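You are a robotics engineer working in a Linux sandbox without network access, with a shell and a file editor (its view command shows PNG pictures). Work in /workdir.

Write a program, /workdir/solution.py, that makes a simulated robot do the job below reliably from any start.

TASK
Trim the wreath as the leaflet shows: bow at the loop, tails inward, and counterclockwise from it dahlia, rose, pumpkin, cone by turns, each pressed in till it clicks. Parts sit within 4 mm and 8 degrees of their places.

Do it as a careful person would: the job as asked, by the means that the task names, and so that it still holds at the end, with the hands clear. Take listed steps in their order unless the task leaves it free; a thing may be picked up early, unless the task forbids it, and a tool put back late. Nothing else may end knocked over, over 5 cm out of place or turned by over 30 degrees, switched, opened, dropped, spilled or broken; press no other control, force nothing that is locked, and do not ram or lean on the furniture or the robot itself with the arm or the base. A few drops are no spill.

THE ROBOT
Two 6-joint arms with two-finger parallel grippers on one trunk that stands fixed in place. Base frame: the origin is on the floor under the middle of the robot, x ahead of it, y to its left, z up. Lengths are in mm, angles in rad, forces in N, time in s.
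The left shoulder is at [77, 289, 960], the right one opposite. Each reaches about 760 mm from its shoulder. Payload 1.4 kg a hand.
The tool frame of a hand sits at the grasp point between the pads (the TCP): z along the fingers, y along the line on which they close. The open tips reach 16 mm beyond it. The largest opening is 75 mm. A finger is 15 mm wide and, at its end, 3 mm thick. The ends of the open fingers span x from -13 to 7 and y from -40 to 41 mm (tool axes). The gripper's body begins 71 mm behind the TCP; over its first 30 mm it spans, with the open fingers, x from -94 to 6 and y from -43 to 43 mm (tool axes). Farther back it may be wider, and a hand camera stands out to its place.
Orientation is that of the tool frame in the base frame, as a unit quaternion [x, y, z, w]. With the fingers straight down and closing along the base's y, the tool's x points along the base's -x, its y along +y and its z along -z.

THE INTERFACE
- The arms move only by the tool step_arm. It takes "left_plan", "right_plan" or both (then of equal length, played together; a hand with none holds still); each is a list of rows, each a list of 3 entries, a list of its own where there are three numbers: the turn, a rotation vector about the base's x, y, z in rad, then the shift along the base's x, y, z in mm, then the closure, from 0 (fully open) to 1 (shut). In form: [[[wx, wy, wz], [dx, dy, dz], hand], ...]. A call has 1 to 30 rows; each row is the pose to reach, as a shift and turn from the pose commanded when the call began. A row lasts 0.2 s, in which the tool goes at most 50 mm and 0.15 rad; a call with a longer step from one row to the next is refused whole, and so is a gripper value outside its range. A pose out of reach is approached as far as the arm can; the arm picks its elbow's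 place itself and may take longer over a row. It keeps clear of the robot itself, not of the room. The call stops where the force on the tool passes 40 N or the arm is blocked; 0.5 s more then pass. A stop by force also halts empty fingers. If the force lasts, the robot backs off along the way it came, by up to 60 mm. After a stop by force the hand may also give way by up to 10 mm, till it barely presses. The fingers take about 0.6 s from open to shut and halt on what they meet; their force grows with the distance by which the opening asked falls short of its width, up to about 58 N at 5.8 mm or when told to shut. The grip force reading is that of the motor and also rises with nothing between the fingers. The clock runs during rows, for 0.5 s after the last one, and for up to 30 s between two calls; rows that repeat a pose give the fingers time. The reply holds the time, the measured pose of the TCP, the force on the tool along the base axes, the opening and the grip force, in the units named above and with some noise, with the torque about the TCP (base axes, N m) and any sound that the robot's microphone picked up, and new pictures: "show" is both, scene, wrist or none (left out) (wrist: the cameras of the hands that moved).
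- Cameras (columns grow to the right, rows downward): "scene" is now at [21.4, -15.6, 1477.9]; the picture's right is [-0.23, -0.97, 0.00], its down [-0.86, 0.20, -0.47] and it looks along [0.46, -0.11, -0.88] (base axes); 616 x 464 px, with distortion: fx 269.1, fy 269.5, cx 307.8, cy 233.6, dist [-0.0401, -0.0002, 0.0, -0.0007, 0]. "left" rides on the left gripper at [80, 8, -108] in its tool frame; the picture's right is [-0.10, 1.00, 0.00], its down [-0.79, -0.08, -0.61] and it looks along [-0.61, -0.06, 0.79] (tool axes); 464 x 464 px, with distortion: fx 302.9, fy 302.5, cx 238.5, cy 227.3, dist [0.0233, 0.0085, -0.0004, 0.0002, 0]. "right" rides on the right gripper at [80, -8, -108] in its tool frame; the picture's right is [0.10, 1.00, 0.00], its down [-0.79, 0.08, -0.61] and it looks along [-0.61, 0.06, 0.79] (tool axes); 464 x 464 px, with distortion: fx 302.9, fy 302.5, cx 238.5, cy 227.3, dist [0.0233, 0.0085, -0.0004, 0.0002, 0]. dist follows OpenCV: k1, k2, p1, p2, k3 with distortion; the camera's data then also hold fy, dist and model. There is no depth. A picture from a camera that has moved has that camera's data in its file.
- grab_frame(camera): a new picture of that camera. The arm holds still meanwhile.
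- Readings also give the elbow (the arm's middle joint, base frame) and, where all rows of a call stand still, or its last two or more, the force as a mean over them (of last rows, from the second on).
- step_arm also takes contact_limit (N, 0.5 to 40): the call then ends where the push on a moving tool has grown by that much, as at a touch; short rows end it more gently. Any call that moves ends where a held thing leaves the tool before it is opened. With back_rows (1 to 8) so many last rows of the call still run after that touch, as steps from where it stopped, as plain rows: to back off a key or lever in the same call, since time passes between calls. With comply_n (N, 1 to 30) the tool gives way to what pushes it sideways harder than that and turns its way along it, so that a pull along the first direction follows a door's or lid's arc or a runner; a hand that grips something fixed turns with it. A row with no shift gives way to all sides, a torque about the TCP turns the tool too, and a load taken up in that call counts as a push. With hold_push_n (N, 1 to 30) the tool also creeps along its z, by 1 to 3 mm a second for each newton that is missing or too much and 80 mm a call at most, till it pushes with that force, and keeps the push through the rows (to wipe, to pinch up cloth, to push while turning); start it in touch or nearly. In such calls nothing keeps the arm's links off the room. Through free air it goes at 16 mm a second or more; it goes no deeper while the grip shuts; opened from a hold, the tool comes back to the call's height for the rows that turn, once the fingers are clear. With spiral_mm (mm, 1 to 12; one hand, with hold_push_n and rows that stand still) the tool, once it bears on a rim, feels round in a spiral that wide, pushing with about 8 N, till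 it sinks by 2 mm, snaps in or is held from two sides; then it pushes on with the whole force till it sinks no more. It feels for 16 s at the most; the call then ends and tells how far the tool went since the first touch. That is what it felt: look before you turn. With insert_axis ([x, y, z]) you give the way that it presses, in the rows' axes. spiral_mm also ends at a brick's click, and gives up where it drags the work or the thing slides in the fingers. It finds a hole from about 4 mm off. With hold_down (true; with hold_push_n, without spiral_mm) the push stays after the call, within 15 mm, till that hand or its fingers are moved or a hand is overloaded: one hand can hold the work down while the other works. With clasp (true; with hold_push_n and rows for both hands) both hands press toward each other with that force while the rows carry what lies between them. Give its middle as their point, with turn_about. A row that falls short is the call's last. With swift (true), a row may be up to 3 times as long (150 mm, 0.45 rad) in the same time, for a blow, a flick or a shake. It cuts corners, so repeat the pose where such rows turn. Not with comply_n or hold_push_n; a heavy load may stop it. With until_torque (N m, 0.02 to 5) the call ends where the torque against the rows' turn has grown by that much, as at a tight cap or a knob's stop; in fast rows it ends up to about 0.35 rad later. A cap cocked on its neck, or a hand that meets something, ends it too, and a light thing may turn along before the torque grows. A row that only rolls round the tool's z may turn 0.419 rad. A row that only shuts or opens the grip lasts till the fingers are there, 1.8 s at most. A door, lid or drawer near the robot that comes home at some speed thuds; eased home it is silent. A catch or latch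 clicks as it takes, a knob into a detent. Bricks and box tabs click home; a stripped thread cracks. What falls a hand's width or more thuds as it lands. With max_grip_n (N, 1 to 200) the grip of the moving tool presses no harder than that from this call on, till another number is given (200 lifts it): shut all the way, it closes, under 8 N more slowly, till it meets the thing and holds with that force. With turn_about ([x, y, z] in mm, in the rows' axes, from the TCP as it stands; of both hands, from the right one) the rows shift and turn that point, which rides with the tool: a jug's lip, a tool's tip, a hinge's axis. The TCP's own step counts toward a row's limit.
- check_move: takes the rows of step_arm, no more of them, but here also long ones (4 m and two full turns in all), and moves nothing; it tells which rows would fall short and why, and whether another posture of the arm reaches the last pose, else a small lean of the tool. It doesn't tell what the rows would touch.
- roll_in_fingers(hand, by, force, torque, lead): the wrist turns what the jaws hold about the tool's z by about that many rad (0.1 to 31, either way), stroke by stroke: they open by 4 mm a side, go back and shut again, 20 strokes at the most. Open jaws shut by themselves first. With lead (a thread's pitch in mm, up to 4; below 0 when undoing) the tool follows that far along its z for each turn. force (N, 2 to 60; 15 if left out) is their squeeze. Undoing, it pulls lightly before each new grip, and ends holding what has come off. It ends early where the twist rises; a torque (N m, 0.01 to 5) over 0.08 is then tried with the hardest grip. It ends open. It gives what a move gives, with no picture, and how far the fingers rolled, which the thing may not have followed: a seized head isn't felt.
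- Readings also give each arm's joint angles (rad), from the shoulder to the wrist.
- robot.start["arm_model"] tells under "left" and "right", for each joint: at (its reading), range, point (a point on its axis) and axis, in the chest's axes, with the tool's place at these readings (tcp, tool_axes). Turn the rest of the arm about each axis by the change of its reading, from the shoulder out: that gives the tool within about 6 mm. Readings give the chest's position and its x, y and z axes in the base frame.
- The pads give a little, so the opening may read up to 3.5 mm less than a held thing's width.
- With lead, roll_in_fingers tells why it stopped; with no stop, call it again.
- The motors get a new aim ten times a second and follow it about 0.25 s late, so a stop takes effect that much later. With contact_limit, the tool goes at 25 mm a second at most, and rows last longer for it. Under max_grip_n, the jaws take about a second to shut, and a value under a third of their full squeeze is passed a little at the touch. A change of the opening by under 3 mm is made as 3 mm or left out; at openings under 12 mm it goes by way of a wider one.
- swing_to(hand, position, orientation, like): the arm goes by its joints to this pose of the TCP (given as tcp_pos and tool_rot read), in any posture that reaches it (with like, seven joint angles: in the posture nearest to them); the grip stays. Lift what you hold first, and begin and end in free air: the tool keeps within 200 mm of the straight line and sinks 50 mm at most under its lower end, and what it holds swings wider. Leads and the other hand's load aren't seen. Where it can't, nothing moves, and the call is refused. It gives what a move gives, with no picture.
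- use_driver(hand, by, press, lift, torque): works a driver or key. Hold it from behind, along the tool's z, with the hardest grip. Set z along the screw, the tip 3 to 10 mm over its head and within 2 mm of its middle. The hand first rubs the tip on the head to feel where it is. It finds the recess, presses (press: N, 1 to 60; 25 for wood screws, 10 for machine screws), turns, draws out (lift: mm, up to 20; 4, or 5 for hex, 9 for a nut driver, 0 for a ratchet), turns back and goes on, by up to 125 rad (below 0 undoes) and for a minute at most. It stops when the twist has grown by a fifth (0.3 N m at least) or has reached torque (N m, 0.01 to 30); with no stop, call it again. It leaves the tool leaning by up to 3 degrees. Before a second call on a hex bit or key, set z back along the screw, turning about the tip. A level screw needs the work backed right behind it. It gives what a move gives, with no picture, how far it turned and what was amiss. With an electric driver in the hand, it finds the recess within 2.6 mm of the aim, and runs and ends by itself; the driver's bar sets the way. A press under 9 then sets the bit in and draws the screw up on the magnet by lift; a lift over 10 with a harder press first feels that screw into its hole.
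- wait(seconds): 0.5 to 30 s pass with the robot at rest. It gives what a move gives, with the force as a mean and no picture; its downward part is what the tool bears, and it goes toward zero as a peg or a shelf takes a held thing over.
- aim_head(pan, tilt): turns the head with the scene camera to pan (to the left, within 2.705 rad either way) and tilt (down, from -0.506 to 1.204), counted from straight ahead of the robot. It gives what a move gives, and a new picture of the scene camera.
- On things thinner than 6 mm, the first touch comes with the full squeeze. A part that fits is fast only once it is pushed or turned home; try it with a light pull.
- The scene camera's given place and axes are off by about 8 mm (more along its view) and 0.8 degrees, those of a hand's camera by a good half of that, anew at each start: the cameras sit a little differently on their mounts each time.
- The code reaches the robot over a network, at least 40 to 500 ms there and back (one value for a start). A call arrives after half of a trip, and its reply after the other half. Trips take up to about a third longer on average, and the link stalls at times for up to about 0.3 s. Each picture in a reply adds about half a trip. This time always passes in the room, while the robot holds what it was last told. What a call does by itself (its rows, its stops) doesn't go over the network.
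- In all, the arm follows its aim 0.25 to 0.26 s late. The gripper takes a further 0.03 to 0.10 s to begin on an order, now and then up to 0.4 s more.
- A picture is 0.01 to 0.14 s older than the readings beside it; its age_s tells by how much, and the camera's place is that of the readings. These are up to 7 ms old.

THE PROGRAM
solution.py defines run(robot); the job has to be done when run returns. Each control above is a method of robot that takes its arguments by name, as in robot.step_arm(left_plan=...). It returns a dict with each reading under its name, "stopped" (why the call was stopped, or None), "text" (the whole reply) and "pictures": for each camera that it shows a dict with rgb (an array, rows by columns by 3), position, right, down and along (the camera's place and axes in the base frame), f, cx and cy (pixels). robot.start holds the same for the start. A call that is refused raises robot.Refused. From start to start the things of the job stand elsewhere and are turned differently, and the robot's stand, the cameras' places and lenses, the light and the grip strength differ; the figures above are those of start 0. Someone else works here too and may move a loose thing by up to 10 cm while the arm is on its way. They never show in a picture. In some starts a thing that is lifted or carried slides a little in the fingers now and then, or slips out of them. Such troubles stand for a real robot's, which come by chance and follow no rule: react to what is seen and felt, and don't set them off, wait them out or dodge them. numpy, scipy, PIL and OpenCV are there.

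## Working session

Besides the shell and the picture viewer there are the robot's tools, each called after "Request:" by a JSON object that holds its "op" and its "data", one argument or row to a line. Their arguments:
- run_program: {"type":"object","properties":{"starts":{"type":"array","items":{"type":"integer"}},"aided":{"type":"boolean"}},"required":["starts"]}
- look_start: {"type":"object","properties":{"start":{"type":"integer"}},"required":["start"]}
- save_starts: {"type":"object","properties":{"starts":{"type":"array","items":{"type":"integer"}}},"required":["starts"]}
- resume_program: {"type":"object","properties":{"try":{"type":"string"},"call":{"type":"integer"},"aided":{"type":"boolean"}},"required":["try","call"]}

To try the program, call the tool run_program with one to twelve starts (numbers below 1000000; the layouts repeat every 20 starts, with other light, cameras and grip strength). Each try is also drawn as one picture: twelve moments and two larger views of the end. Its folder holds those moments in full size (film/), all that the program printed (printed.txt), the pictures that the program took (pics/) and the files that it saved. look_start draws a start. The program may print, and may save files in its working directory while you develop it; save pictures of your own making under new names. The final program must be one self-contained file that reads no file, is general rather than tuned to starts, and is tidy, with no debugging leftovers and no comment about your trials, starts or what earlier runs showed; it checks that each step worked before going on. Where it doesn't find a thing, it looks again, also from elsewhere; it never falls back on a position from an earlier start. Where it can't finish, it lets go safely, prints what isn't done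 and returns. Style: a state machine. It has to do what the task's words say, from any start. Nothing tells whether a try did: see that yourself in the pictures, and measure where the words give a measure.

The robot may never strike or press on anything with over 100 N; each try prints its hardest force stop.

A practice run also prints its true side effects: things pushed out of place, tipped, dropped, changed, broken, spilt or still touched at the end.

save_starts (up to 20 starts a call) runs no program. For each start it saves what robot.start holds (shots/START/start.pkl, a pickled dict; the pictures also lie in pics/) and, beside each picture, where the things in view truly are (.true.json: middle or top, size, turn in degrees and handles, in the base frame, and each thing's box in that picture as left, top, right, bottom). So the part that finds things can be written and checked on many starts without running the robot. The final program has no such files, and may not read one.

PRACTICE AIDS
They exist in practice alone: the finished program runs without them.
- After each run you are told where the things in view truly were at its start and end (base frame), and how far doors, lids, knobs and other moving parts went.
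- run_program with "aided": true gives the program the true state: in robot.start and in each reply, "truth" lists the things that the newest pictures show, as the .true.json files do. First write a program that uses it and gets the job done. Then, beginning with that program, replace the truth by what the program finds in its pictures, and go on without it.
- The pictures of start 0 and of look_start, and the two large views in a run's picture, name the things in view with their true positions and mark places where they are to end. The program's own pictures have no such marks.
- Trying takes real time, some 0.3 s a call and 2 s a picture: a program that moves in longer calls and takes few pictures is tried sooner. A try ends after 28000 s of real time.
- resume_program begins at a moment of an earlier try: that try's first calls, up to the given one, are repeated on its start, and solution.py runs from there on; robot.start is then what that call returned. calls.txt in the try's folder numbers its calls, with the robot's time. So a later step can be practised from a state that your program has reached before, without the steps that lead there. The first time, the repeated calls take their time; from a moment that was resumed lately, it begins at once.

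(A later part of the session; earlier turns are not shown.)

```bash
cd /workdir; cat src/l_plans.py src/m_insert.py
```

```text
# ---------------------------------------------------------------- choosing grips, seats and passes

ROUNDABOUT = rad(np.arange(0, 360, 10))
PASS_COST = 1.0
PASS_Z = 905.0
FINGER_END = np.array([5.0, 0.0, 16.0])


@dataclass
class Grips:
    """Ways to grip a kind of part: the tool's poses in the part's frame and the widths that the fingers read.

    Grips of a family differ only by a turn about the stem of a round part. Only the firm ones can press it in.
    """
    tools: Pose
    widths: np.ndarray
    families: np.ndarray
    firm: np.ndarray
    costs: np.ndarray

    def held(self, kind, index):
        return Part(kind, self.tools[index].inverse())


@functools.cache
def grips_of(kind):
    if kind.round:
        holds = [(kind.waist * UP, ROUNDABOUT, kind.width, max(5.0, 38.0 - kind.waist), True, 0.0),
                 (13.5 * UP, ROUNDABOUT, 15.0, 11.0, False, 0.3)]
    else:
        holds = [(kind.waist * UP, rad([90, 270]), kind.width, 9.0, True, 0.0),
                 (13.5 * UP, ROUNDABOUT[::3], 15.0, 11.0, False, 0.3),
                 ([-41.0, 0.0, 23.7], rad([0, 180]), 53.0, 9.0, True, 0.3),
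                 ([0.0, 35.0, 32.0], rad([90, 270]), 37.0, 8.0, False, 0.3),
                 ([0.0, -35.0, 32.0], rad([90, 270]), 37.0, 8.0, False, 0.3)]
    columns = []
    for number, (point, yaws, width, depth, firm, cost) in enumerate(holds):
        yaw, lean = grid_of(yaws, np.arange(-180, 180, 5))
        rot = leaning(yaw, rad(lean))
        tools = Pose(point - depth * rot[..., 2], rot)
        centres, radii = hand_spheres(width + 8)
        clear = (kind.distance(tools.place(centres)) - radii).min(1) > 0
        family = 1000 * number + lean + (0 if kind.round else 10000 * yaw)
        columns.append([np.broadcast_to(column, clear.shape + np.shape(column)[1:])[clear]
                        for column in (tools.pos, rot, width, family, firm, cost)])
    pos, rot, widths, families, firm, costs = map(np.concatenate, zip(*columns))
    return Grips(Pose(pos, rot), widths, np.unique(families, return_inverse=True)[1], firm, costs)


def way_up(tools):
    """The steepest direction in which open fingers slide off what lies between them."""
    closing = tools.rot[..., 1]
    return unit(UP - closing[..., 2:] * closing)


def lifted(tools, opening, load=None):
    """These poses, raised till the hand is in the free air."""
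    centres, radii = hand_spheres(opening, load)
    rise = np.maximum(CLUTTER_Z + 14 - (tools.place(centres)[..., 2] - radii).min(-1), 0)
    direction = way_up(tools) if load is None else UP
    return tools.shifted(direction * (rise / direction[..., 2])[..., None])


def backed(tools, distance):
    return tools.shifted(-distance * tools.rot[..., 2])


def tightness(gap):
    return np.exp(-np.maximum(gap, -30) / 3.0)


def stretch(q):
    """A cost that rises to one as a joint nears its limit or the arm its full length."""
    room = np.minimum(joint_room(q), (q[..., 2] - ELBOW_STRAIGHT) ** 2 / 2)
    return np.exp(-np.maximum(room, -1) / 0.1)


@dataclass
class Grasp:
    """A planned pose of a hand, how far it opens there and how it then holds the part."""
    hand: str
    tool: Pose
    opening: float
    width: float
    held: Part
    cost: float


class Planner:
    """Rates poses of the hands among the things on the table; a lower cost is better."""

    def __init__(self, pilot):
        self.pilot, self.body, self.room = pilot, pilot.body, pilot.room
        self.filled = set()
        self.loose = []

    def placed(self):
        return [seated(self.room.ring, hole) for hole in sorted(self.filled)]

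    def free_holes(self, kind):
        return [hole for hole, due in enumerate(HOLE_KINDS) if due is kind and hole not in self.filled]

    def hole_of(self, part):
        """The hole in which a loose part stands as it should, or None."""
        for hole in self.free_holes(part.kind):
            seat = seated(self.room.ring, hole)
            askew = angle_between(part.axis, UP) if part.kind.round else part.pose.gap(seat.pose)[1]
            if norm((part.middle - seat.middle) * [1, 1, 0.5]) < 4.5 and askew < rad(10 if part.kind.round else 6):
                return hole
        return None

    def sockets(self):
        free = np.delete(self.room.ring.holes(), sorted(self.filled), 0)
        return np.vstack([free] + [rack.holes() for rack in self.room.racks])

    def pose_costs(self, hand, tools, openings):
        """For a hand that comes down to these poses out of the free air."""
        model = self.body.models[hand]
        costs, openings = np.zeros(len(tools.pos)), np.broadcast_to(openings, len(tools.pos))
        good = np.flatnonzero((tools.rot[:, 2, 2] < -0.4) & (np.abs(tools.rot[:, 2, 1]) < 0.55))
        good = good[joint_room(model.joints(tools[good])) > 0]
        for above in (True, False):
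            q = model.joints(lifted(tools[good], openings[good]) if above else tools[good])
            centres, radii = arm_spheres(model, q, openings[good])
            fixed = np.minimum(room_distance(self.room, centres), np.inf if above else table_distance(self.room, centres))
            fixed = np.minimum((fixed - radii).min(1), own_arm_gap(hand, q, centres, radii))
            costs[good] = np.maximum(costs[good], tightness(fixed) + stretch(q))
            good, centres = (values[(fixed > -1) & (joint_room(q) > 0)] for values in (good, centres))
        swept = centres[:, None] + way_up(tools[good])[:, None, None] * np.array([0.0, 12.0, 26.0])[:, None, None]
        placed, loose = ((parts_distance(parts, swept) - radii).min((1, 2)) for parts in (self.placed(), self.loose))
        costs[good] += tightness(placed) + tightness(0.6 * loose + 2)
        return np.where(np.isin(np.arange(len(costs)), good), costs, np.inf)

    def seat_costs(self, hand, hole, tools, widths):
        """For setting a part into a hole; a lean of about 30 degrees shows the peg and presses well."""
        ring = self.room.ring
        nearness = norm(ring.holes()[:, :2] - arm_base(OTHER[hand])[:2]) - norm(ring.holes()[:, :2] - arm_base(hand)[:2])
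        better_left = 0.002 * (nearness[self.free_holes(HOLE_KINDS[hole])].max() - nearness[hole])
        lean = np.arctan2(-tools.rot[:, 2, 0], -tools.rot[:, 2, 2])
        cramped = np.minimum(tightness(self.finger_room(tools, widths) - 1), 0.5)
        return self.pose_costs(hand, tools.shifted(5 * UP), widths + 8) + min(better_left, 0.5) + (lean - rad(28)) ** 2 + cramped

    @staticmethod
    def finger_room(tools, widths):
        """How far the fingertips stay above the ring."""
        lowest = -6 * np.abs(tools.rot[..., 2, 0]) - (widths / 2 + 2.5) * np.abs(tools.rot[..., 2, 1]) + 16 * tools.rot[..., 2, 2]
        return tools.pos[..., 2] + lowest - BOARD_Z

    def grip_costs(self, hand, kind):
        """For each grip, the cost of setting a part that this hand holds so into the best of its holes."""
        grips = grips_of(kind)
        best = np.full(grips.families.max() + 1, np.inf)
        for hole in self.free_holes(kind):
            tools = seated(self.room.ring, hole).pose @ grips.tools[grips.firm]
            np.minimum.at(best, grips.families[grips.firm], self.seat_costs(hand, hole, tools, grips.widths[grips.firm]))
        return best[grips.families] + grips.costs

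    def best_seat(self, hand, held):
        """The cost, the hole and the part's axes there for what a hand holds."""
        options = []
        for hole in self.free_holes(held.kind):
            seat = seated(self.room.ring, hole).pose
            yaws = rad(np.arange(0, 360, 4) if held.kind.round else np.linspace(-3, 3, 5))
            rots = seat.rot @ axis_turn(2, yaws)
            tools = Pose(seat.pos, rots) @ held.pose.inverse()
            costs = self.seat_costs(hand, hole, tools, self.body.width(hand)) + (0 if held.kind.round else 200 * yaws ** 2)
            options.append((costs.min(), hole, rots[costs.argmin()]))
        return min(options, key=lambda option: option[0])

    def best_press(self, crown, opening):
        """The hand and its pose for pressing with the fingertips on the top of a part."""
        swing, lean = grid_of(rad(np.arange(-180, 180, 15)), rad(np.arange(0, 61, 5)))
        tools = Pose(crown - apply(leaning(swing, lean), FINGER_END), leaning(swing, lean))
        costs = {hand: self.pose_costs(hand, tools, opening) + (lean / rad(45)) ** 2 for hand in HANDS}
        hand = min(HANDS, key=lambda hand: costs[hand].min())
        return hand, tools[costs[hand].argmin()]

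    def best_grasp(self, hand, part, shunned=()):
        """How a hand best takes a part from the table; a lying one may be met askew."""
        kind, grips = part.kind, grips_of(part.kind)
        upright = kind.round and angle_between(part.axis, UP) < rad(20)
        if kind.round and not upright:
            part = Part(kind, Pose(part.pose.pos, frame(part.axis, np.cross(UP, part.axis))))
        passed = PASS_COST + min(self.grip_costs(OTHER[hand], kind).min(), PASS_COST + 0.5)
        onward = np.minimum(self.grip_costs(hand, kind), passed + grips.costs)
        skews, rolls, shorts = (([0], [0], [0.0]) if upright else (range(-45, 46, 15), [0], [0.0, 3.5]) if kind.round
                                else (range(-15, 16, 15), range(-45, 46, 15), [0.0]))
        downward = (part.pose @ grips.tools).rot[:, 2, 2] < -0.1
        index, skew, roll, margin, short = grid_of(np.flatnonzero(downward & (grips.firm | (not kind.round))),
                                                   rad(skews), rad(rolls), [11.0, 20.0], shorts)
        tools = part.pose @ grips.tools[index]
        rot = axis_turn(2, skew) @ tools.rot @ axis_turn(0, roll)
        tools = backed(Pose(backed(tools, -6.0).pos, rot), (6.0 + short - 14 * np.abs(np.sin(roll)))[:, None])
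        openings = np.minimum(grips.widths[index] + margin, FULL_OPENING)
        costs = self.pose_costs(hand, tools, openings) + onward[index] + (skew ** 2 + roll ** 2) / rad(35) ** 2 + short / 12
        good = np.flatnonzero(np.isfinite(costs))
        centres, radii = hand_spheres(openings[good])
        costs[good] += tightness((part.distance(tools[good].place(centres)) - radii).min(1))
        for tool in shunned:
            costs[good] += np.exp(-(tools[good].gap(tool)[1] / 0.3) ** 2) * (tools[good].gap(tool)[0] < 20)
        i = costs.argmin()
        return Grasp(hand, tools[i], openings[i], grips.widths[index[i]], part.on(tools[i].inverse()), costs[i])

    def best_pass(self, giver, held):
        """The best pass of a part to the other hand, for that hand to set it in or to pass it back; or None."""
        taker, grips, width = OTHER[giver], grips_of(held.kind), self.body.width(giver)
        options = list(itertools.islice(self.passes(giver, held, width, self.grip_costs(taker, held.kind)), 1))
        back, facing = self.grip_costs(giver, held.kind), grips.tools.rot[:, :, 2]
        alike = facing @ (-UP if held.kind.round else facing[back.argmin()])
        for option in itertools.islice(self.passes(giver, held, width, grips.costs + np.maximum(alike + 0.3, 0)), 6):
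            if any(other[1].cost < PASS_COST + back.min() + 0.9 for other in options):
                break
            grasp = option[1]
            second = next(self.passes(taker, grasp.held, grasp.width, back), None)
            grasp.cost += PASS_COST + (second[1].cost if second else 3.0)
            options.append(option)
        return min(options, key=lambda option: option[1].cost, default=None)

    def passes(self, giver, held, width, costs):
        """Passes above the ring into different grips of these costs, the best first: the giver's pose and the grasp."""
        taker, grips = OTHER[giver], grips_of(held.kind)
        index = np.flatnonzero(costs < 4)[::2 if held.kind.round else 1]
        tools, gaps = held.pose @ grips.tools, np.full(len(costs), np.inf)
        for mine, my_back, theirs, their_back in ((0, 0, 14, 0), (12, 0, 0, 0), (0, 0, 14, 12), (12, 12, 0, 0),
                                                  (0, 0, 14, 30), (12, 30, 0, 0)):
            centres, radii = hand_spheres(grips.widths[index] + theirs)
            centres = (backed(tools[index], their_back).place(centres) + my_back * UP).astype(np.float32)
            gaps[index] = np.minimum(gaps[index], sphere_gaps(centres, radii, *map(np.float32, hand_spheres(width + mine))))
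            index = index[gaps[index] > 0.5]
        costs = costs + 1.5 * tightness(gaps)
        middle = lift(self.room.ring.where[:2], PASS_Z)
        swing, lean, roll, nearer = grid_of(rad(np.arange(-50, 51, 25)), rad(np.arange(10, 111, 20)),
                                            rad(np.arange(-120, 121, 24)), [0.0, 60.0])
        givers = Pose(middle - np.outer(nearer, [1.0, 0.0, -0.4]), leaning(outward(giver, middle) + swing, lean, roll))
        givers = givers[joint_room(self.body.models[giver].joints(backed(givers, 55))) > 0.05]
        q = self.body.models[giver].joints(givers)
        good = (joint_room(q) > 0.05) & (self.pilot.air(giver, q, mind_other=False) > 5)
        which, index = grid_of(np.flatnonzero(good), index[np.argsort(costs[index])[:120]])
        takers = givers[which] @ tools[index]
        taken, before = (self.body.models[taker].joints(backed(takers, distance)) for distance in (0, 55))
        costs = costs[index] + stretch(q[which]) + np.maximum(stretch(taken), stretch(before))
        costs[np.minimum(joint_room(taken), joint_room(before)) < 0] = np.inf
        for attempt in range(600 if len(costs) else 0):
            i = costs.argmin()
            if np.isfinite(costs[i]) and self._arms_clear(giver, q[which[i]], taken[i]):
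                width = grips.widths[index[i]]
                yield givers[which[i]], Grasp(taker, takers[i], width + 14, width, grips.held(held.kind, index[i]), costs[i])
                costs[tools.gap(tools[index[i]])[1][index] < 0.4] = np.inf
            costs[i] = np.inf

    def _arms_clear(self, giver, q, taken):
        """Whether the taker is in the free air and each arm's links are clear of the other arm."""
        taker = OTHER[giver]
        return (self.pilot.air(taker, taken, mind_other=False) > 5
                and sphere_gaps(*link_spheres(giver, q), *self.pilot.spheres(taker, taken)) > 8
                and sphere_gaps(*link_spheres(taker, taken), *self.pilot.spheres(giver, q)) > 8)
# ---------------------------------------------------------------- putting a peg into its hole

SLANT = 0.27


class Touch:
    """Brings a point of a tool down on a place and pushes there.

    The joints are soft: a push is made by aiming them beyond their place, and has to be taken back the same way.
    """

    def __init__(self, body, hand, point, rot, place):
        self.body, self.hand, self.point, self.rot, self.place = body, hand, point, rot, place
        self.aim = None

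    def offset(self):
        return self.body.tool(self.hand).place(self.point) - self.place

    def joints(self, xy, height):
        return self.body.models[self.hand].joints(Pose(self.place + lift(xy, height) - self.rot @ self.point, self.rot))

    def go(self, *path, pace=0.25):
        """Takes back any push and moves on through these joint angles."""
        path = path if self.aim is None else (self.body.q(self.hand), *path)
        start, self.aim = self.aim, None
        if self.body.follow(self.hand, path, pace=pace, rest=1, start=start):
            raise Setback(f"the {self.hand} hand was stopped at the ring")

    def push(self, force, sink=0.0, slant=0.0):
        """Aims so much lower and pushes down; tells whether the push stands."""
        q, (*xy, height) = self.body.q(self.hand), self.offset()
        lower = q + self.joints(xy, height - sink) - self.joints(xy, height)
        aim = lower + force * joint_strain(self.hand, q, self.point, slant)
        stopped = self.body.follow(self.hand, [lower, aim] if sink else [aim], pace=0.12 + force / 100, rest=1, start=self.aim)
        self.aim = None if stopped else aim
        return not stopped

    def press(self, most, height):
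        """Pushes harder and harder, then eases off to a height; tells whether something clicked.

        Long steps against a thing would count as a blocked arm, so they are kept short.
        """
        clicks, start, q = self.body.clicks, self.offset(), self.body.q(self.hand)
        give = forward(self.hand, q)[0].gap(forward(self.hand, q + joint_strain(self.hand, q, self.point, SLANT))[0])[0]
        for force in np.arange(5.0, most + 1, min(4.0, 17 / give)):
            stands = self.push(force, slant=SLANT)
            note("PRESS", force, self.offset(), self.body.force(self.hand), "give", give)  #dev
            if self.body.clicks > clicks or not stands or norm((self.offset() - start)[:2]) > 12:
                break
        self.go(self.joints(start[:2], height), pace=0.5)
        return self.body.clicks > clicks


class Insertion(Touch):
    """Feels for a hole with the peg of a held part, keeping a map of where the hole may still be."""
    STEP = 0.25
    CAPTURE = 1.1

    def __init__(self, body, hand, held, rot, hole):
        super().__init__(body, hand, held.pose.pos, rot, hole)
        self.touches = []
        self.places = square_grid(8.0, self.STEP)
        self.chances = sum(np.exp(-(norm(self.places) / width) ** 2 / 2) / width ** 3 for width in (1.3, 3.0))

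    @property
    def surface(self):
        return np.median(self.touches) if self.touches else 0.0

    def depth(self):
        return self.surface - self.offset()[2]

    def hover(self, xy):
        height = self.surface + (2.5 if self.touches else 3.5)
        rise = [self.joints(self.offset()[:2], self.surface + 8)] if self.depth() > -6 else []
        self.go(*rise, self.joints(xy, self.surface + 8), self.joints(xy, height))
        for attempt in range(3):
            if norm(self.offset()[:2] - xy) > 0.7 or self.offset()[2] > height + 2:
                self.go(self.joints(xy, height))

    def peck(self):
        """Sets the peg down where the hole most likely is; tells whether it went in."""
        likely = blur(self.chances, 0.9 / self.STEP)
        onward = unit((self.place - arm_base(self.hand))[:2])
        self.hover(self.places[np.unravel_index(likely.argmax(), likely.shape)] - 0.5 * onward)
        before = self.offset()
        self.push(3.0, sink=4.0 - self.depth())
        for force in (4.5, 6.0):
            if self.depth() < 6 and (self.depth() > 2.5 or self.body.force(self.hand)[2] < 2.3):
                note("  partly", self.offset(), self.body.force(self.hand))  #dev
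                self.push(force, sink=2.0)
        after = self.offset()
        note("PECK", before, after, "surface", self.surface, self.body.force(self.hand))  #dev
        if self.depth() > 5:
            return True
        self.touches.append(after[2])
        slide = after[:2] - before[:2]
        along = np.clip((self.places - before[:2]) @ slide / (slide @ slide + 1e-6), 0, 1)
        passed = norm(self.places - before[:2] - along[..., None] * slide)
        self.chances *= 1 - 0.85 * np.exp(-(passed / self.CAPTURE) ** 2 / 1.4)
        return False

    def lower(self, room):
        """Sinks the peg as far as the fingers have room."""
        self.go(self.joints(self.offset()[:2], max(-room, 0) - PEG_LENGTH - 1))

    def withdraw(self):
        self.go(*(self.joints(self.offset()[:2], height) for height in (10.0, 25.0)))
```

```bash
cd /workdir; cat src/g_parts.py src/h_space.py src/i_pilot.py src/k_eyes.py src/k_spot.py
```

```text
# ---------------------------------------------------------------- the parts

PEG_LENGTH = 14.0


@dataclass
class Piece:
    """A convex piece of a part; rough tells how far the true edge strays from it."""
    colour: str
    rough: float
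    corners: np.ndarray


def turned(colour, rough, *outline):
    """A round piece whose outline lists heights with their radii."""
    spokes = axis_turn(2, np.linspace(0, 2 * np.pi, 24, endpoint=False))[..., 0]
    return Piece(colour, rough, np.concatenate([radius * spokes + height * UP for height, radius in outline]))


def ribbons(corners):
    return [Piece("red", 0.7, np.array(corners, float) * [1, side, 1]) for side in (1, -1)]


PEG = turned("green", 0.15, (0, 0.8), (0.9, 2.1), (3, 3), (PEG_LENGTH, 3))
COLLAR = turned("green", 0.3, (PEG_LENGTH, 7.5), (21, 7.5))
SEPALS = turned("green", 3.0, (21, 9), (27, 6))


class Kind:
    """A sort of part, with the origin at the peg's tip and z up the stem.

    The waist is the height at which the head is gripped, the width what the fingers then read.
    """
    CELL = 1.5

    def __init__(self, name, waist, width, head, leaves=()):
        self.name, self.waist, self.width, self.head = name, waist, width, head
        self.colour = head[0].colour
        self.round = len(head) == 1
        self.pieces = [PEG, COLLAR, *leaves, *head]
        self.corners = np.concatenate([piece.corners for piece in self.pieces])
        self.low = self.corners.min(0) - 30
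        steps = [np.arange(low, high + 30, self.CELL) for low, high in zip(self.low, self.corners.max(0))]
        cells = np.stack(np.meshgrid(*steps, indexing="ij"), -1)
        solid = np.zeros(cells.shape[:3], bool)
        for piece in self.pieces:
            near = ((cells > piece.corners.min(0) - 1) & (cells < piece.corners.max(0) + 1)).all(-1)
            planes = np.unique(ConvexHull(piece.corners).equations.round(4), axis=0)
            solid[near] |= (cells[near] @ planes[:, :3].T + planes[:, 3]).max(1) < 0.4
        outside, inside = ndimage.distance_transform_edt(~solid), ndimage.distance_transform_edt(solid)
        self.distances = (self.CELL * np.where(solid, 0.5 - inside, outside - 0.5)).astype(np.float32)

    def distance(self, local):
        index = np.moveaxis((local - self.low) / self.CELL, -1, 0)
        return ndimage.map_coordinates(self.distances, index, order=1, cval=99.0)

    def spheres(self):
        """Centres and radii of spheres that fill the part."""
        spheres = [(0, 0, 3, 4), (0, 0, 10, 4), (0, 0, 17, 9)]
        for piece in self.head:
            middle = (piece.corners.min(0) + piece.corners.max(0)) / 2
            spheres.append((*middle, norm(piece.corners - middle).max()))
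        return np.array(spheres)[:, :3], np.array(spheres)[:, 3]


DAHLIA = Kind("dahlia", 30.0, 46.0, [turned("red", 2.5, (25, 8), (27, 20), (32, 21), (38, 15), (42, 6))], [SEPALS])
ROSE = Kind("rose", 37.0, 38.0, [turned("pale", 3.0, (26, 7), (28, 12), (32, 17), (39, 20), (44, 15), (47, 8))], [SEPALS])
PUMPKIN = Kind("pumpkin", 35.0, 41.0, [turned("orange", 0.8, (20, 9), (21.5, 14), (24, 18), (29, 21), (35, 22), (41, 20.5),
                                              (46, 16.5), (49, 10))])
CONE = Kind("cone", 42.0, 41.0, [turned("brown", 2.0, (21, 9), (27, 16), (36, 19.5), (48, 19), (58, 15), (66, 9), (70, 3))])
KNOT = Piece("red", 0.5, np.array([(x, y, z) for inset, heights in ((0, (24, 39.5)), (3, (21, 42.5))) for z in heights
                                   for a, b in ((10.4 - inset, 5.8 - inset), (7.4 - inset, 8.8 - inset))
                                   for x in (a, -a) for y in (b, -b)], float))
LOOPS = ribbons([(side * half, y, z) for y, half, *heights in ((8, 8.5, 26.7, 35.4), (24, 14.9, 24, 40.2),
                                                               (36, 18.3, 24.5, 39.8), (42.1, 18.8, 30, 33))
                 for side in (1, -1) for z in heights])
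TAILS = [piece for edge in (((-9.3, -1.1), (-49.2, 8.4)), ((-6.1, 12.3), (-43.6, 26.9)))
         for piece in ribbons([(x, y, z) for x, y in (*edge, (-41.7, 15.8), (-7.7, 5.6)) for z in (23.2, 24.2)])]
BOW = Kind("bow", 33.0, 21.0, [KNOT, *LOOPS, *TAILS])
KINDS = [DAHLIA, ROSE, PUMPKIN, CONE, BOW]
HOLE_KINDS = [BOW] + [DAHLIA, ROSE, PUMPKIN, CONE] * 4


@dataclass(eq=False)
class Part:
    """A part and its pose, on the table or in a hand's frame."""
    kind: Kind
    pose: Pose

    @property
    def middle(self):
        return self.pose.place(self.kind.waist * UP)

    @property
    def axis(self):
        return self.pose.rot[:, 2]

    def distance(self, points):
        return self.kind.distance((points - self.pose.pos) @ self.pose.rot)

    def on(self, pose):
        """The same part, given in the frame around this pose."""
        return Part(self.kind, pose @ self.pose)

    def nudged(self, step):
        """Turned about its middle by step[:3] and shifted by step[3:]."""
        rot = turn(step[:3]) @ self.pose.rot
        return Part(self.kind, Pose(self.middle + step[3:] - self.kind.waist * rot[:, 2], rot))


def same_place(part, other):
    return part.kind is other.kind and norm((part.middle - other.middle)[:2]) < 30


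def seated(ring, hole):
    """The part that belongs in a hole of the ring, at its place."""
    return Part(HOLE_KINDS[hole], Pose(ring.holes()[hole] - PEG_LENGTH * UP, ring.pose().rot))
# ---------------------------------------------------------------- free space

CLUTTER_Z = 822.0
PLATE_MIDDLE, PLATE_HALF = np.array([50.0, 0.0, 870.0]), np.array([114.0, 412.0, 24.0])
FINGER_SECTIONS = np.array([[16, -6, 6, 2.5], [0, -20, 7, 6], [-20, -38, 8, 11], [-40, -57, 9, 20],
                            [-50, -88, 10, 24], [-66, -92, 11, 24]], float)


def finger_spheres():
    spheres = []
    for z in (14.5, 10.5, 6, 1, -5, -12, -20, -30, -42, -57):
        low, high, thick = (np.interp(-z, -FINGER_SECTIONS[:, 0], column) for column in FINGER_SECTIONS.T[1:])
        count = 2 + int((high - low - thick) / max(6.0, 1.1 * thick))
        spheres += [(x, thick / 2, z, thick / 2) for x in np.linspace(low + thick / 2, high - thick / 2, count)]
    return np.array(spheres)


FINGER = finger_spheres()
PALM = np.array([(x, y, -75, 16) for x in (-80, -56, -32, -8) for y in (-28, 0, 28)]
                + [(-44, 0, z, 33) for z in (-100, -125, -150)]
                + [(-85, 0, -97, 20), (88, 0, -118, 25), (55, 0, -117, 14), (30, 0, -117, 14), (5, 0, -117, 14)], float)


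def hand_spheres(opening, load=None):
    """Centres and radii of spheres that fill a hand and what it holds, in the tool's frame."""
    spheres = np.vstack([FINGER, FINGER * [1, -1, 1, 1], PALM])
    if load is not None:
        centres, radii = load.kind.spheres()
        spheres = np.vstack([spheres, np.c_[load.pose.place(centres), radii]])
    slides = np.zeros((len(spheres), 3))
    slides[:2 * len(FINGER), 1] = np.repeat([0.5, -0.5], len(FINGER))
    return spheres[:, :3] + np.multiply.outer(opening, slides), spheres[:, 3]


def link_spheres(hand, q):
    """Centres and radii of spheres that fill the arm behind the hand."""
    shoulder, elbow, wrist, flange = np.moveaxis(forward(hand, q)[1], -2, 0)
    across = np.cross(UP, wrist - arm_base(hand))
    motor = flange + 62.0 * unit(np.cross(flange - wrist, across))
    centres = [flange, motor, wrist, elbow, (shoulder + elbow) / 2] + [wrist + s * (elbow - wrist) for s in (.25, .5, .75)]
    return np.stack(centres, -2), np.array([45.0, 42.0, 64.0, 66.0, 50.0, 52.0, 52.0, 52.0])


def arm_spheres(model, q, opening, load=None):
    centres, radii = hand_spheres(opening, load)
    links, link_radii = link_spheres(model.hand, q)
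    return np.concatenate([model.tool(q).place(centres), links], -2), np.r_[radii, link_radii]


def sphere_gaps(centres, radii, others, other_radii):
    """The smallest gap between two sets of spheres."""
    square = ((centres ** 2).sum(-1)[..., :, None] + (others ** 2).sum(-1)[..., None, :]
              - 2 * centres @ np.swapaxes(others, -1, -2))
    return (np.sqrt(np.maximum(square, 0)) - radii[:, None] - other_radii).min((-1, -2))


def own_arm_gap(hand, q, centres, radii):
    """Between the palm, as part of an arm's spheres, and the foot and upper link of that arm."""
    palm = slice(2 * len(FINGER), 2 * len(FINGER) + len(PALM))
    shoulder, elbow = np.moveaxis(forward(hand, q)[1], -2, 0)[:2]
    links = np.stack([shoulder - 60 * UP, shoulder, shoulder + (elbow - shoulder) / 3], -2)
    return sphere_gaps(centres[..., palm, :], radii[palm], links, np.array([72.0, 72.0, 60.0]))


def room_distance(room, points):
    """To the wall, the leaflet, the robot's own plate and whatever stands on the next table."""
    x, y = np.moveaxis(in_plan(room.leaflet, points[..., :2]), -1, 0)
    rise, z = unit(LEAFLET_RISE), points[..., 2] - TABLE_Z
    leaflet = np.maximum.reduce([z * rise[0] - x * rise[2], np.abs(y) - LEAFLET_WIDTH / 2, z - LEAFLET_RISE[2]]) - 12
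    neighbour = np.maximum(room.left - points[..., 1], z - 170)
    return np.minimum.reduce([points[..., 1] - room.wall, leaflet, neighbour,
                              box_distance(points - PLATE_MIDDLE, PLATE_HALF)])


def table_distance(room, points):
    """To the table and the boards on it."""
    xy, z = points[..., :2], points[..., 2]
    block = np.maximum(box_distance(in_plan(room.block, xy), BLOCK_HALF[:2]), z - TABLE_Z - 2 * BLOCK_HALF[2])
    boards = [np.maximum(board.outline(in_plan(board.where, xy)), z - BOARD_Z) for board in room.boards]
    return np.minimum.reduce([z - TABLE_Z, block, *boards])


def parts_distance(parts, points):
    flat = points.reshape(-1, 3)
    distance = np.full(len(flat), 99.0)
    low = np.flatnonzero(flat[:, 2] < CLUTTER_Z + 40)
    x, y = flat[low, :2].T
    for part in parts:
        close = low[(np.abs(x - part.middle[0]) < 80) & (np.abs(y - part.middle[1]) < 80)]
        distance[close] = np.minimum(distance[close], part.distance(flat[close]))
    return distance.reshape(points.shape[:-1])
# ---------------------------------------------------------------- finding ways and viewpoints

REST = np.array([0.0, -0.25, 1.65, 0.2, np.pi / 2, 0.0])


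def grid_of(*axes):
    return [values.ravel() for values in np.meshgrid(*axes, indexing="ij")]


def in_open_view(local):
    """Whether points in a hand camera's axes fall into the picture and clear of the open hand."""
    x, y = np.moveaxis(local[..., :2] / np.maximum(local[..., 2:], 1e-3), -1, 0)
    return (np.abs(x) < 0.68) & (y > -0.68) & ((y < -0.16) | ((np.abs(x) < 0.18) & (y < 0.3)))


class Pilot:
    """Moves the arms through the free air above the things on the table."""

    def __init__(self, body):
        self.body = body
        self.room = None
        self.loads = dict.fromkeys(HANDS)

    def spheres(self, hand, q=None, opening=None):
        return arm_spheres(self.body.models[hand], self.body.q(hand) if q is None else q,
                           self.body.width(hand) if opening is None else opening, self.loads[hand])

    def air(self, hand, q, opening=None, mind_other=True):
        """The room that an arm has at these joint angles."""
        if q.ndim > 1 and len(q) > 200:
            return np.concatenate([self.air(hand, some, opening, mind_other) for some in np.array_split(q, 2)])
        centres, radii = self.spheres(hand, q, opening)
        distance = np.minimum(centres[..., 2] - CLUTTER_Z, room_distance(self.room, centres))
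        room = np.minimum((distance - radii).min(-1), own_arm_gap(hand, q, centres, radii))
        if mind_other:
            room = np.minimum(room, sphere_gaps(centres, radii, *self.spheres(OTHER[hand])))
        return room

    def _free(self, hand, start, goal, margin):
        """Whether the straight way in joint space keeps the margin, or at least what its ends have."""
        shares = np.linspace(0, 1, 3 + int(np.abs(goal - start).max() / 0.045))[:, None]
        room = self.air(hand, start + shares * (goal - start))
        along = np.abs(goal - start).max() * shares[:, 0]
        needed = np.minimum.reduce([room[0] - 2 + 40 * along, room[-1] - 2 + 40 * along[::-1], np.full(len(room), margin)])
        return (room >= needed).all()

    def way(self, hand, goal, margin=12.0):
        """Joint angles to pass on a free way to the goal, or None.

        Short steps into roomier air branch out from both ends, till two branches see each other.
        """
        trees = [[self.body.q(hand)]], [[goal]]
        pair, random = [tree[0] for tree in trees], np.random.default_rng(0)
        for attempt in range(240):
            if pair and self._free(hand, pair[0][-1], pair[1][-1], margin):
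                return self._shortened(hand, pair[0] + pair[1][::-1], margin)
            mine, theirs = trees if attempt % 2 else trees[::-1]
            branch, pair = mine[int(len(mine) * random.uniform() ** 0.5)], None
            stops = branch[-1] + random.uniform(0.02, 0.35, (32, 1)) * random.normal(size=(32, 6))
            stops = np.clip(stops, JOINT_LOW + 0.02, JOINT_HIGH - 0.02)
            worth = np.minimum(self.air(hand, stops), 30.0 + attempt) - 25 * norm(stops - theirs[0][0])
            for stop in stops[np.argsort(-worth)[:3]]:
                if self.air(hand, stop) > min(margin, self.air(hand, branch[-1])) and self._free(hand, branch[-1], stop, margin):
                    mine.append(branch + [stop])
                    pair = [mine[-1], min(theirs, key=lambda other: norm(other[-1] - stop))][::1 if attempt % 2 else -1]
                    break
        return None

    def _shortened(self, hand, stops, margin):
        way, here = [], 0
        while here < len(stops) - 1:
            here = next(far for far in range(len(stops) - 1, here, -1)
                        if far == here + 1 or self._free(hand, stops[here], stops[far], margin))
            way.append(stops[here])
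        return way

    def travel(self, hand, goal, pace=1.0):
        """Goes to these joint angles; tells whether it got there."""
        for attempt in range(2):
            way = self.way(hand, goal) if self.air(hand, goal, mind_other=False) > -3 else None
            if way is None or self.body.follow(hand, way, pace=pace, rest=1):
                return False
            if np.abs(self.body.q(hand) - goal).max() < 0.045:
                return True
        return False

    def rest(self, hand):
        if np.abs(self.body.q(hand) - REST).max() < 0.06:
            return True
        return self.travel(hand, REST) if self.room else not self.body.follow(hand, [REST])

    def viewpoints(self, hand, target, distances, margin=12.0, mind_other=True):
        """Joint angles and camera poses from which the open hand's camera sees a point."""
        model = self.body.models[hand]
        swing, lean, roll, distance, drop = grid_of(rad(np.arange(-90, 91, 18)), rad(np.arange(-20, 81, 10)),
                                                    rad(np.arange(-90, 91, 30)), distances, [0.42, 0.2])
        rot = leaning(outward(hand, target) + swing, lean, roll)
        mount = model.mount()
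        sight = unit(np.c_[0 * drop, -drop, 1 + 0 * drop]) * distance[:, None]
        tools = Pose(target - apply(rot, mount.place(sight)), rot)
        q = model.joints(tools)
        good = np.flatnonzero((joint_room(q) > 0.03) & (tools.pos[:, 2] > CLUTTER_Z))
        good = good[self.air(hand, q[good], mind_other=mind_other) > margin]
        return q[good], tools[good] @ mount
# ---------------------------------------------------------------- looking round

def table_colour(views, ring):
    """The colour that the table inside the ring has in these pictures of one camera."""
    points = lift(ring.where[:2] + np.array(list(itertools.product(range(-40, 41, 20), repeat=2))), TABLE_Z)
    colours = []
    for view in views:
        shown = view.inside(view.project(points), 3) & ((view.camera == "scene") | in_open_view(view.pose.local(points)))
        colours.append(sample(view.rgb, view.project(points))[shown])
    return np.median(np.vstack(colours), 0)


def trued_pose(view, pixels, points):
    """The pose near the given one from which the head's camera shows these points at these pixels."""
    doubt = np.r_[rad([0.8] * 3), [8.0] * 3]

    def seen(step):
        return view.pixels(view.pose.nudged(step * doubt).local(points)).ravel()
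    slopes = np.stack([seen(step) - seen(0 * step) for step in np.eye(6)], 1)
    step = np.linalg.solve(slopes.T @ slopes + np.eye(6), slopes.T @ (pixels.ravel() - seen(np.zeros(6))))
    return view.pose.nudged(step * doubt)


def spread_out(q, count, first):
    """Indices of joint angles that lie far apart, from the first on and in an order that keeps the way short."""
    weighted = q * [1.5, 1.5, 1.5, 1.0, 1.2, 0.6]
    chosen = [first]
    while len(chosen) < min(count, len(q)):
        chosen.append(norm(weighted[:, None] - weighted[chosen]).min(1).argmax())
    tour = [chosen.pop(0)]
    while chosen:
        tour.append(chosen.pop(np.abs(q[chosen] - q[tour[-1]]).max(1).argmin()))
    return tour


def calibration_tour(pilot, hand):
    """Joint angles from which a hand's camera sees the ring from all sides, and the rack on its side."""
    ring = pilot.room.ring
    q, cameras = pilot.viewpoints(hand, ring.pose().pos, [230.0, 290.0, 350.0], margin=35)
    seen = in_open_view(cameras.local(ring.holes())).sum(1)
    steep = unit(cameras.pos - ring.pose().pos)[:, 2]
    good = (seen >= 8) & (steep > 0.4)
    tour = list(q[good][spread_out(q[good], 7, (seen + 8 * steep)[good].argmax())]) if good.any() else []
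    for rack in pilot.room.racks:
        if (rack.where[1] - ring.where[1]) * HANDS[hand] > 0:
            for end in rack.pose().place([[-90.0, 0, 0], [90.0, 0, 0]]):
                q, cameras = pilot.viewpoints(hand, end, [230.0, 290.0], margin=25)
                seen = sum(worth * in_open_view(cameras.local(board.holes())).sum(1) for board, worth in ((rack, 1.3), (ring, 0.3)))
                tour += [q[(seen + 8 * unit(cameras.pos - end)[:, 2]).argmax()]] if len(q) else []
    return tour


def search_tour(pilot, hand):
    """Joint angles for steep looks over a hand's half of the table."""
    room, tour = pilot.room, []
    edge = room.left if HANDS[hand] > 0 else room.wall
    for share, ahead in ((0.8, -170), (0.8, 0), (0.8, 170), (0.4, 200), (0.4, 0), (0.4, -170), (0, -170), (0, 0), (0, 170)):
        target = lift(room.ring.where[:2] + [ahead, share * (edge - room.ring.where[1])], TABLE_Z)
        q, cameras = pilot.viewpoints(hand, target, [270.0, 330.0])
        tour += [q[(unit(cameras.pos - target)[:, 2] - 0.1 * norm(q - REST)).argmax()]] if len(q) else []
    return tour


def hidden_cost(planner, cameras, point):
    """How nearly the boards and other parts stand between these cameras and a point."""
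    lines = point + unit(cameras - point)[:, None] * np.arange(32.0, 130.0, 8.0)[:, None]
    gaps = np.minimum(table_distance(planner.room, lines), parts_distance(planner.placed() + planner.loose, lines))
    return np.clip(1 - gaps.min(1) / 16, 0, 2)


def close_views(planner, hand, point):
    """Joint angles for four slanted looks at a point of the table; the first two lie far apart."""
    q, cameras = planner.pilot.viewpoints(hand, point, [165.0, 215.0, 275.0])
    if not len(q):
        raise Setback("a part lies beyond the cameras' reach")
    directions = unit(cameras.pos - point)
    costs = ((np.arcsin(directions[:, 2]) - rad(35)) / rad(30)) ** 2 + 2 * hidden_cost(planner, cameras.pos, point)
    costs += 0.15 * norm(q - REST) + stretch(q) + (norm(cameras.pos - point) / 250) ** 4
    order = np.argsort(costs)
    best = order[np.unique(np.round(directions[order] * 8), axis=0, return_index=True)[1]]
    apart = np.minimum(angle_between(directions[best, None], directions[best]), rad(75)) / rad(22)
    pairs = costs[best, None] + costs[best] - apart
    chosen = list(np.unravel_index(pairs.argmin(), pairs.shape))
    for more in range(2):
        chosen.append((costs[best] - apart[chosen].min(0)).argmin())
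    return q[best[chosen]]


def side_view(pilot, hand, sights):
    """Joint angles from which the other hand's camera sees the stem of what this hand holds from a new side, or None."""
    tool = pilot.body.tool(hand)
    part = pilot.loads[hand].on(tool)
    stem = part.pose.place(np.outer([0.0, 10.0, 20.0], UP))
    q, cameras = pilot.viewpoints(OTHER[hand], stem[2], [150.0, 185.0], margin=15)
    directions = unit(cameras.pos - stem[1])
    taken = unit(tool.place([sight.camera.pos for sight in sights]) - stem[1])
    costs = 2 * ((directions @ np.vstack([taken, part.axis]).T) ** 2).sum(1) + 0.1 * norm(q - REST) + stretch(q)
    best = np.argsort(costs)[:300]
    lines = (stem[:, None] + directions[best, None, None] * np.arange(6.0, 100.0, 6.0)[:, None]).reshape(len(best), -1, 3)
    centres, radii = hand_spheres(pilot.body.width(hand))
    gaps = sphere_gaps(lines, np.zeros(lines.shape[1]), tool.place(centres), radii)
    return q[best[(costs[best] + np.clip(1 - gaps / 6, 0, 2)).argmin()]] if len(q) else None


def hole_view(planner, hand, tool, hole):
    """Joint angles near a tool's pose over a hole, from which its camera sees the hole past what it holds."""
    pilot, model = planner.pilot, planner.body.models[hand]
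    back, rise, nod = grid_of(np.arange(-40.0, 81.0, 20.0), np.arange(0.0, 41.0, 20.0), rad(np.arange(-40, 41, 10)))
    rot = tool.rot @ axis_turn(1, nod)
    ahead = unit(np.cross(tool.rot[:, 1], UP))
    tools = lifted(Pose(tool.pos - np.outer(back, ahead), rot), planner.body.width(hand), pilot.loads[hand])
    tools = tools.shifted(np.outer(rise, UP))
    q, cameras = model.joints(tools), tools @ model.mount()
    local = cameras.local(hole[None])[:, 0]
    lines = hole + unit(cameras.pos - hole)[:, None] * np.arange(20.0, 140.0, 6.0)[:, None]
    centres, radii = pilot.spheres(hand, q)
    gaps = np.minimum(sphere_gaps(lines, np.zeros(lines.shape[1]), centres, radii), parts_distance(planner.placed(), lines).min(1))
    costs = norm(q - model.joints(tool)) + 2 * (1 - unit(cameras.pos - hole)[:, 2]) + 3 * np.clip(1 - gaps / 14, 0, 1)
    costs += 20 * np.maximum(np.abs(local[:, :2]).max(1) / np.maximum(local[:, 2], 1) - 0.55, 0)
    return q[np.where((joint_room(q) > 0) & (pilot.air(hand, q) > 2), costs, np.inf).argmin()]
# ---------------------------------------------------------------- spotting parts from afar

SPOT_Z = 770.0
LOOP = np.array([186.0, 0.0, -10.0])


@dataclass(eq=False)
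class Spot:
    """Where a part seems to be, and how much the place looks like it."""
    part: Part
    score: float


def likely_part(view, kind, xy, sockets):
    """A part that shows at this place of the plan: upright in a hole if there is one, else on the table."""
    pixel = view.project(lift([xy], SPOT_Z))
    misses = norm(sockets[:, :2] - view.at_height(pixel, BOARD_Z - RACK_DEPTH + kind.waist)[0, :2])
    if kind.round and misses.min() < 11:
        return Part(kind, Pose(sockets[misses.argmin()] - RACK_DEPTH * UP, np.eye(3)))
    return Part(kind, Pose(view.at_height(pixel, TABLE_Z + 26)[0] - kind.waist * UP, np.eye(3)))


def disc_mean(plan, radius):
    kernel = disc(int(radius / CELL)).astype(np.float32)
    return cv2.filter2D(plan.astype(np.float32), -1, kernel / kernel.sum())


def speckle(image):
    """How much the brightness of plain grey pixels varies in every direction, as among a rose's petals."""
    smooth = blur(image, 0.5)
    plain = (np.ptp(smooth, axis=2) < 0.085 * (smooth.sum(2) + 0.06)) & (smooth[..., 1] > 0.33)
    plain = cv2.erode(plain.astype(np.float32), np.ones((3, 3), np.uint8))
    light = np.log(smooth.mean(2) + 0.05)
    slopes = [np.tanh(slope / 0.08) * plain for slope in np.gradient(light - cv2.medianBlur(light, 5))]
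    xx, xy, yy = (blur(a * b, 2.6) for a, b in itertools.combinations_with_replacement(slopes, 2))
    return np.sqrt(np.maximum((xx + yy) / 2 - np.hypot((xx - yy) / 2, xy), 0))


def kind_plans(view, white):
    """For each kind, a plan of the table that nears 1 where the picture has a blob like it."""
    image = view.rgb.astype(np.float32) / np.float32(white)
    top = from_above(view, image, SPOT_Z)
    maps = {name: np.clip(2 * sure - 1, 0, 1) for name, sure in colour_maps(top).items()}
    plans = {kind: disc_mean(maps[kind.colour], 16) - 0.8 * np.maximum(disc_mean(maps[kind.colour], 44) - 0.25, 0)
             for kind in (DAHLIA, PUMPKIN, CONE)}
    coloured = disc_mean(np.maximum.reduce([maps[kind.colour] for kind in plans]), 34)
    plans[ROSE] = 2.4 * disc_mean(from_above(view, speckle(image), SPOT_Z), 14) - 0.2 - np.maximum(coloured - 0.1, 0)
    plans[BOW] = 2 * disc_mean(maps["red"] * soft(top[..., 2] / (top[..., 0] + 0.02) - 0.33, 0.12), 44)
    return plans


def spot_parts(view, white, room, sockets, known):
    """Blobs that look like parts, apart from the known ones."""
    plans = kind_plans(view, white)
    rays = lift(GRID, SPOT_Z) - view.pose.pos
    free = (GRID[..., 0] > room.front - 10) & (GRID[..., 1] > room.wall) & (GRID[..., 1] < room.left)
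    free &= view.inside(view.project(lift(GRID, SPOT_Z)), 4)
    for back in (0.0, 0.05, 0.1, 0.2, 0.3):
        x, y = np.moveaxis(in_plan(room.leaflet, GRID - back * rays[..., :2]), -1, 0)
        free &= (np.abs(y) > LEAFLET_WIDTH / 2 + 14) | (x < -6 - back * rays[..., 2] * LEAFLET_RISE[0] / LEAFLET_RISE[2])
    for place in view.at_height(view.project([room.ring.pose().place(LOOP), *(part.middle for part in known)]), SPOT_Z):
        free &= norm(GRID - place[:2]) > 28
    spots = []
    for kind in (BOW, PUMPKIN, DAHLIA, CONE, ROSE):
        plan = blur(plans[kind].astype(np.float32), 1.5) * free
        tops = np.argwhere((plan > 0.3) & (plan == cv2.dilate(plan, disc(10))))
        for index in sorted(map(tuple, tops), key=lambda index: -plan[index]):
            if free[index] and (kind is not DAHLIA or plans[BOW][index] < 0.35):
                spots.append(Spot(likely_part(view, kind, GRID[index], sockets), plan[index]))
                free &= (norm(GRID - GRID[index]) > 26) | (plan[index] < 0.45)
    return spots
```

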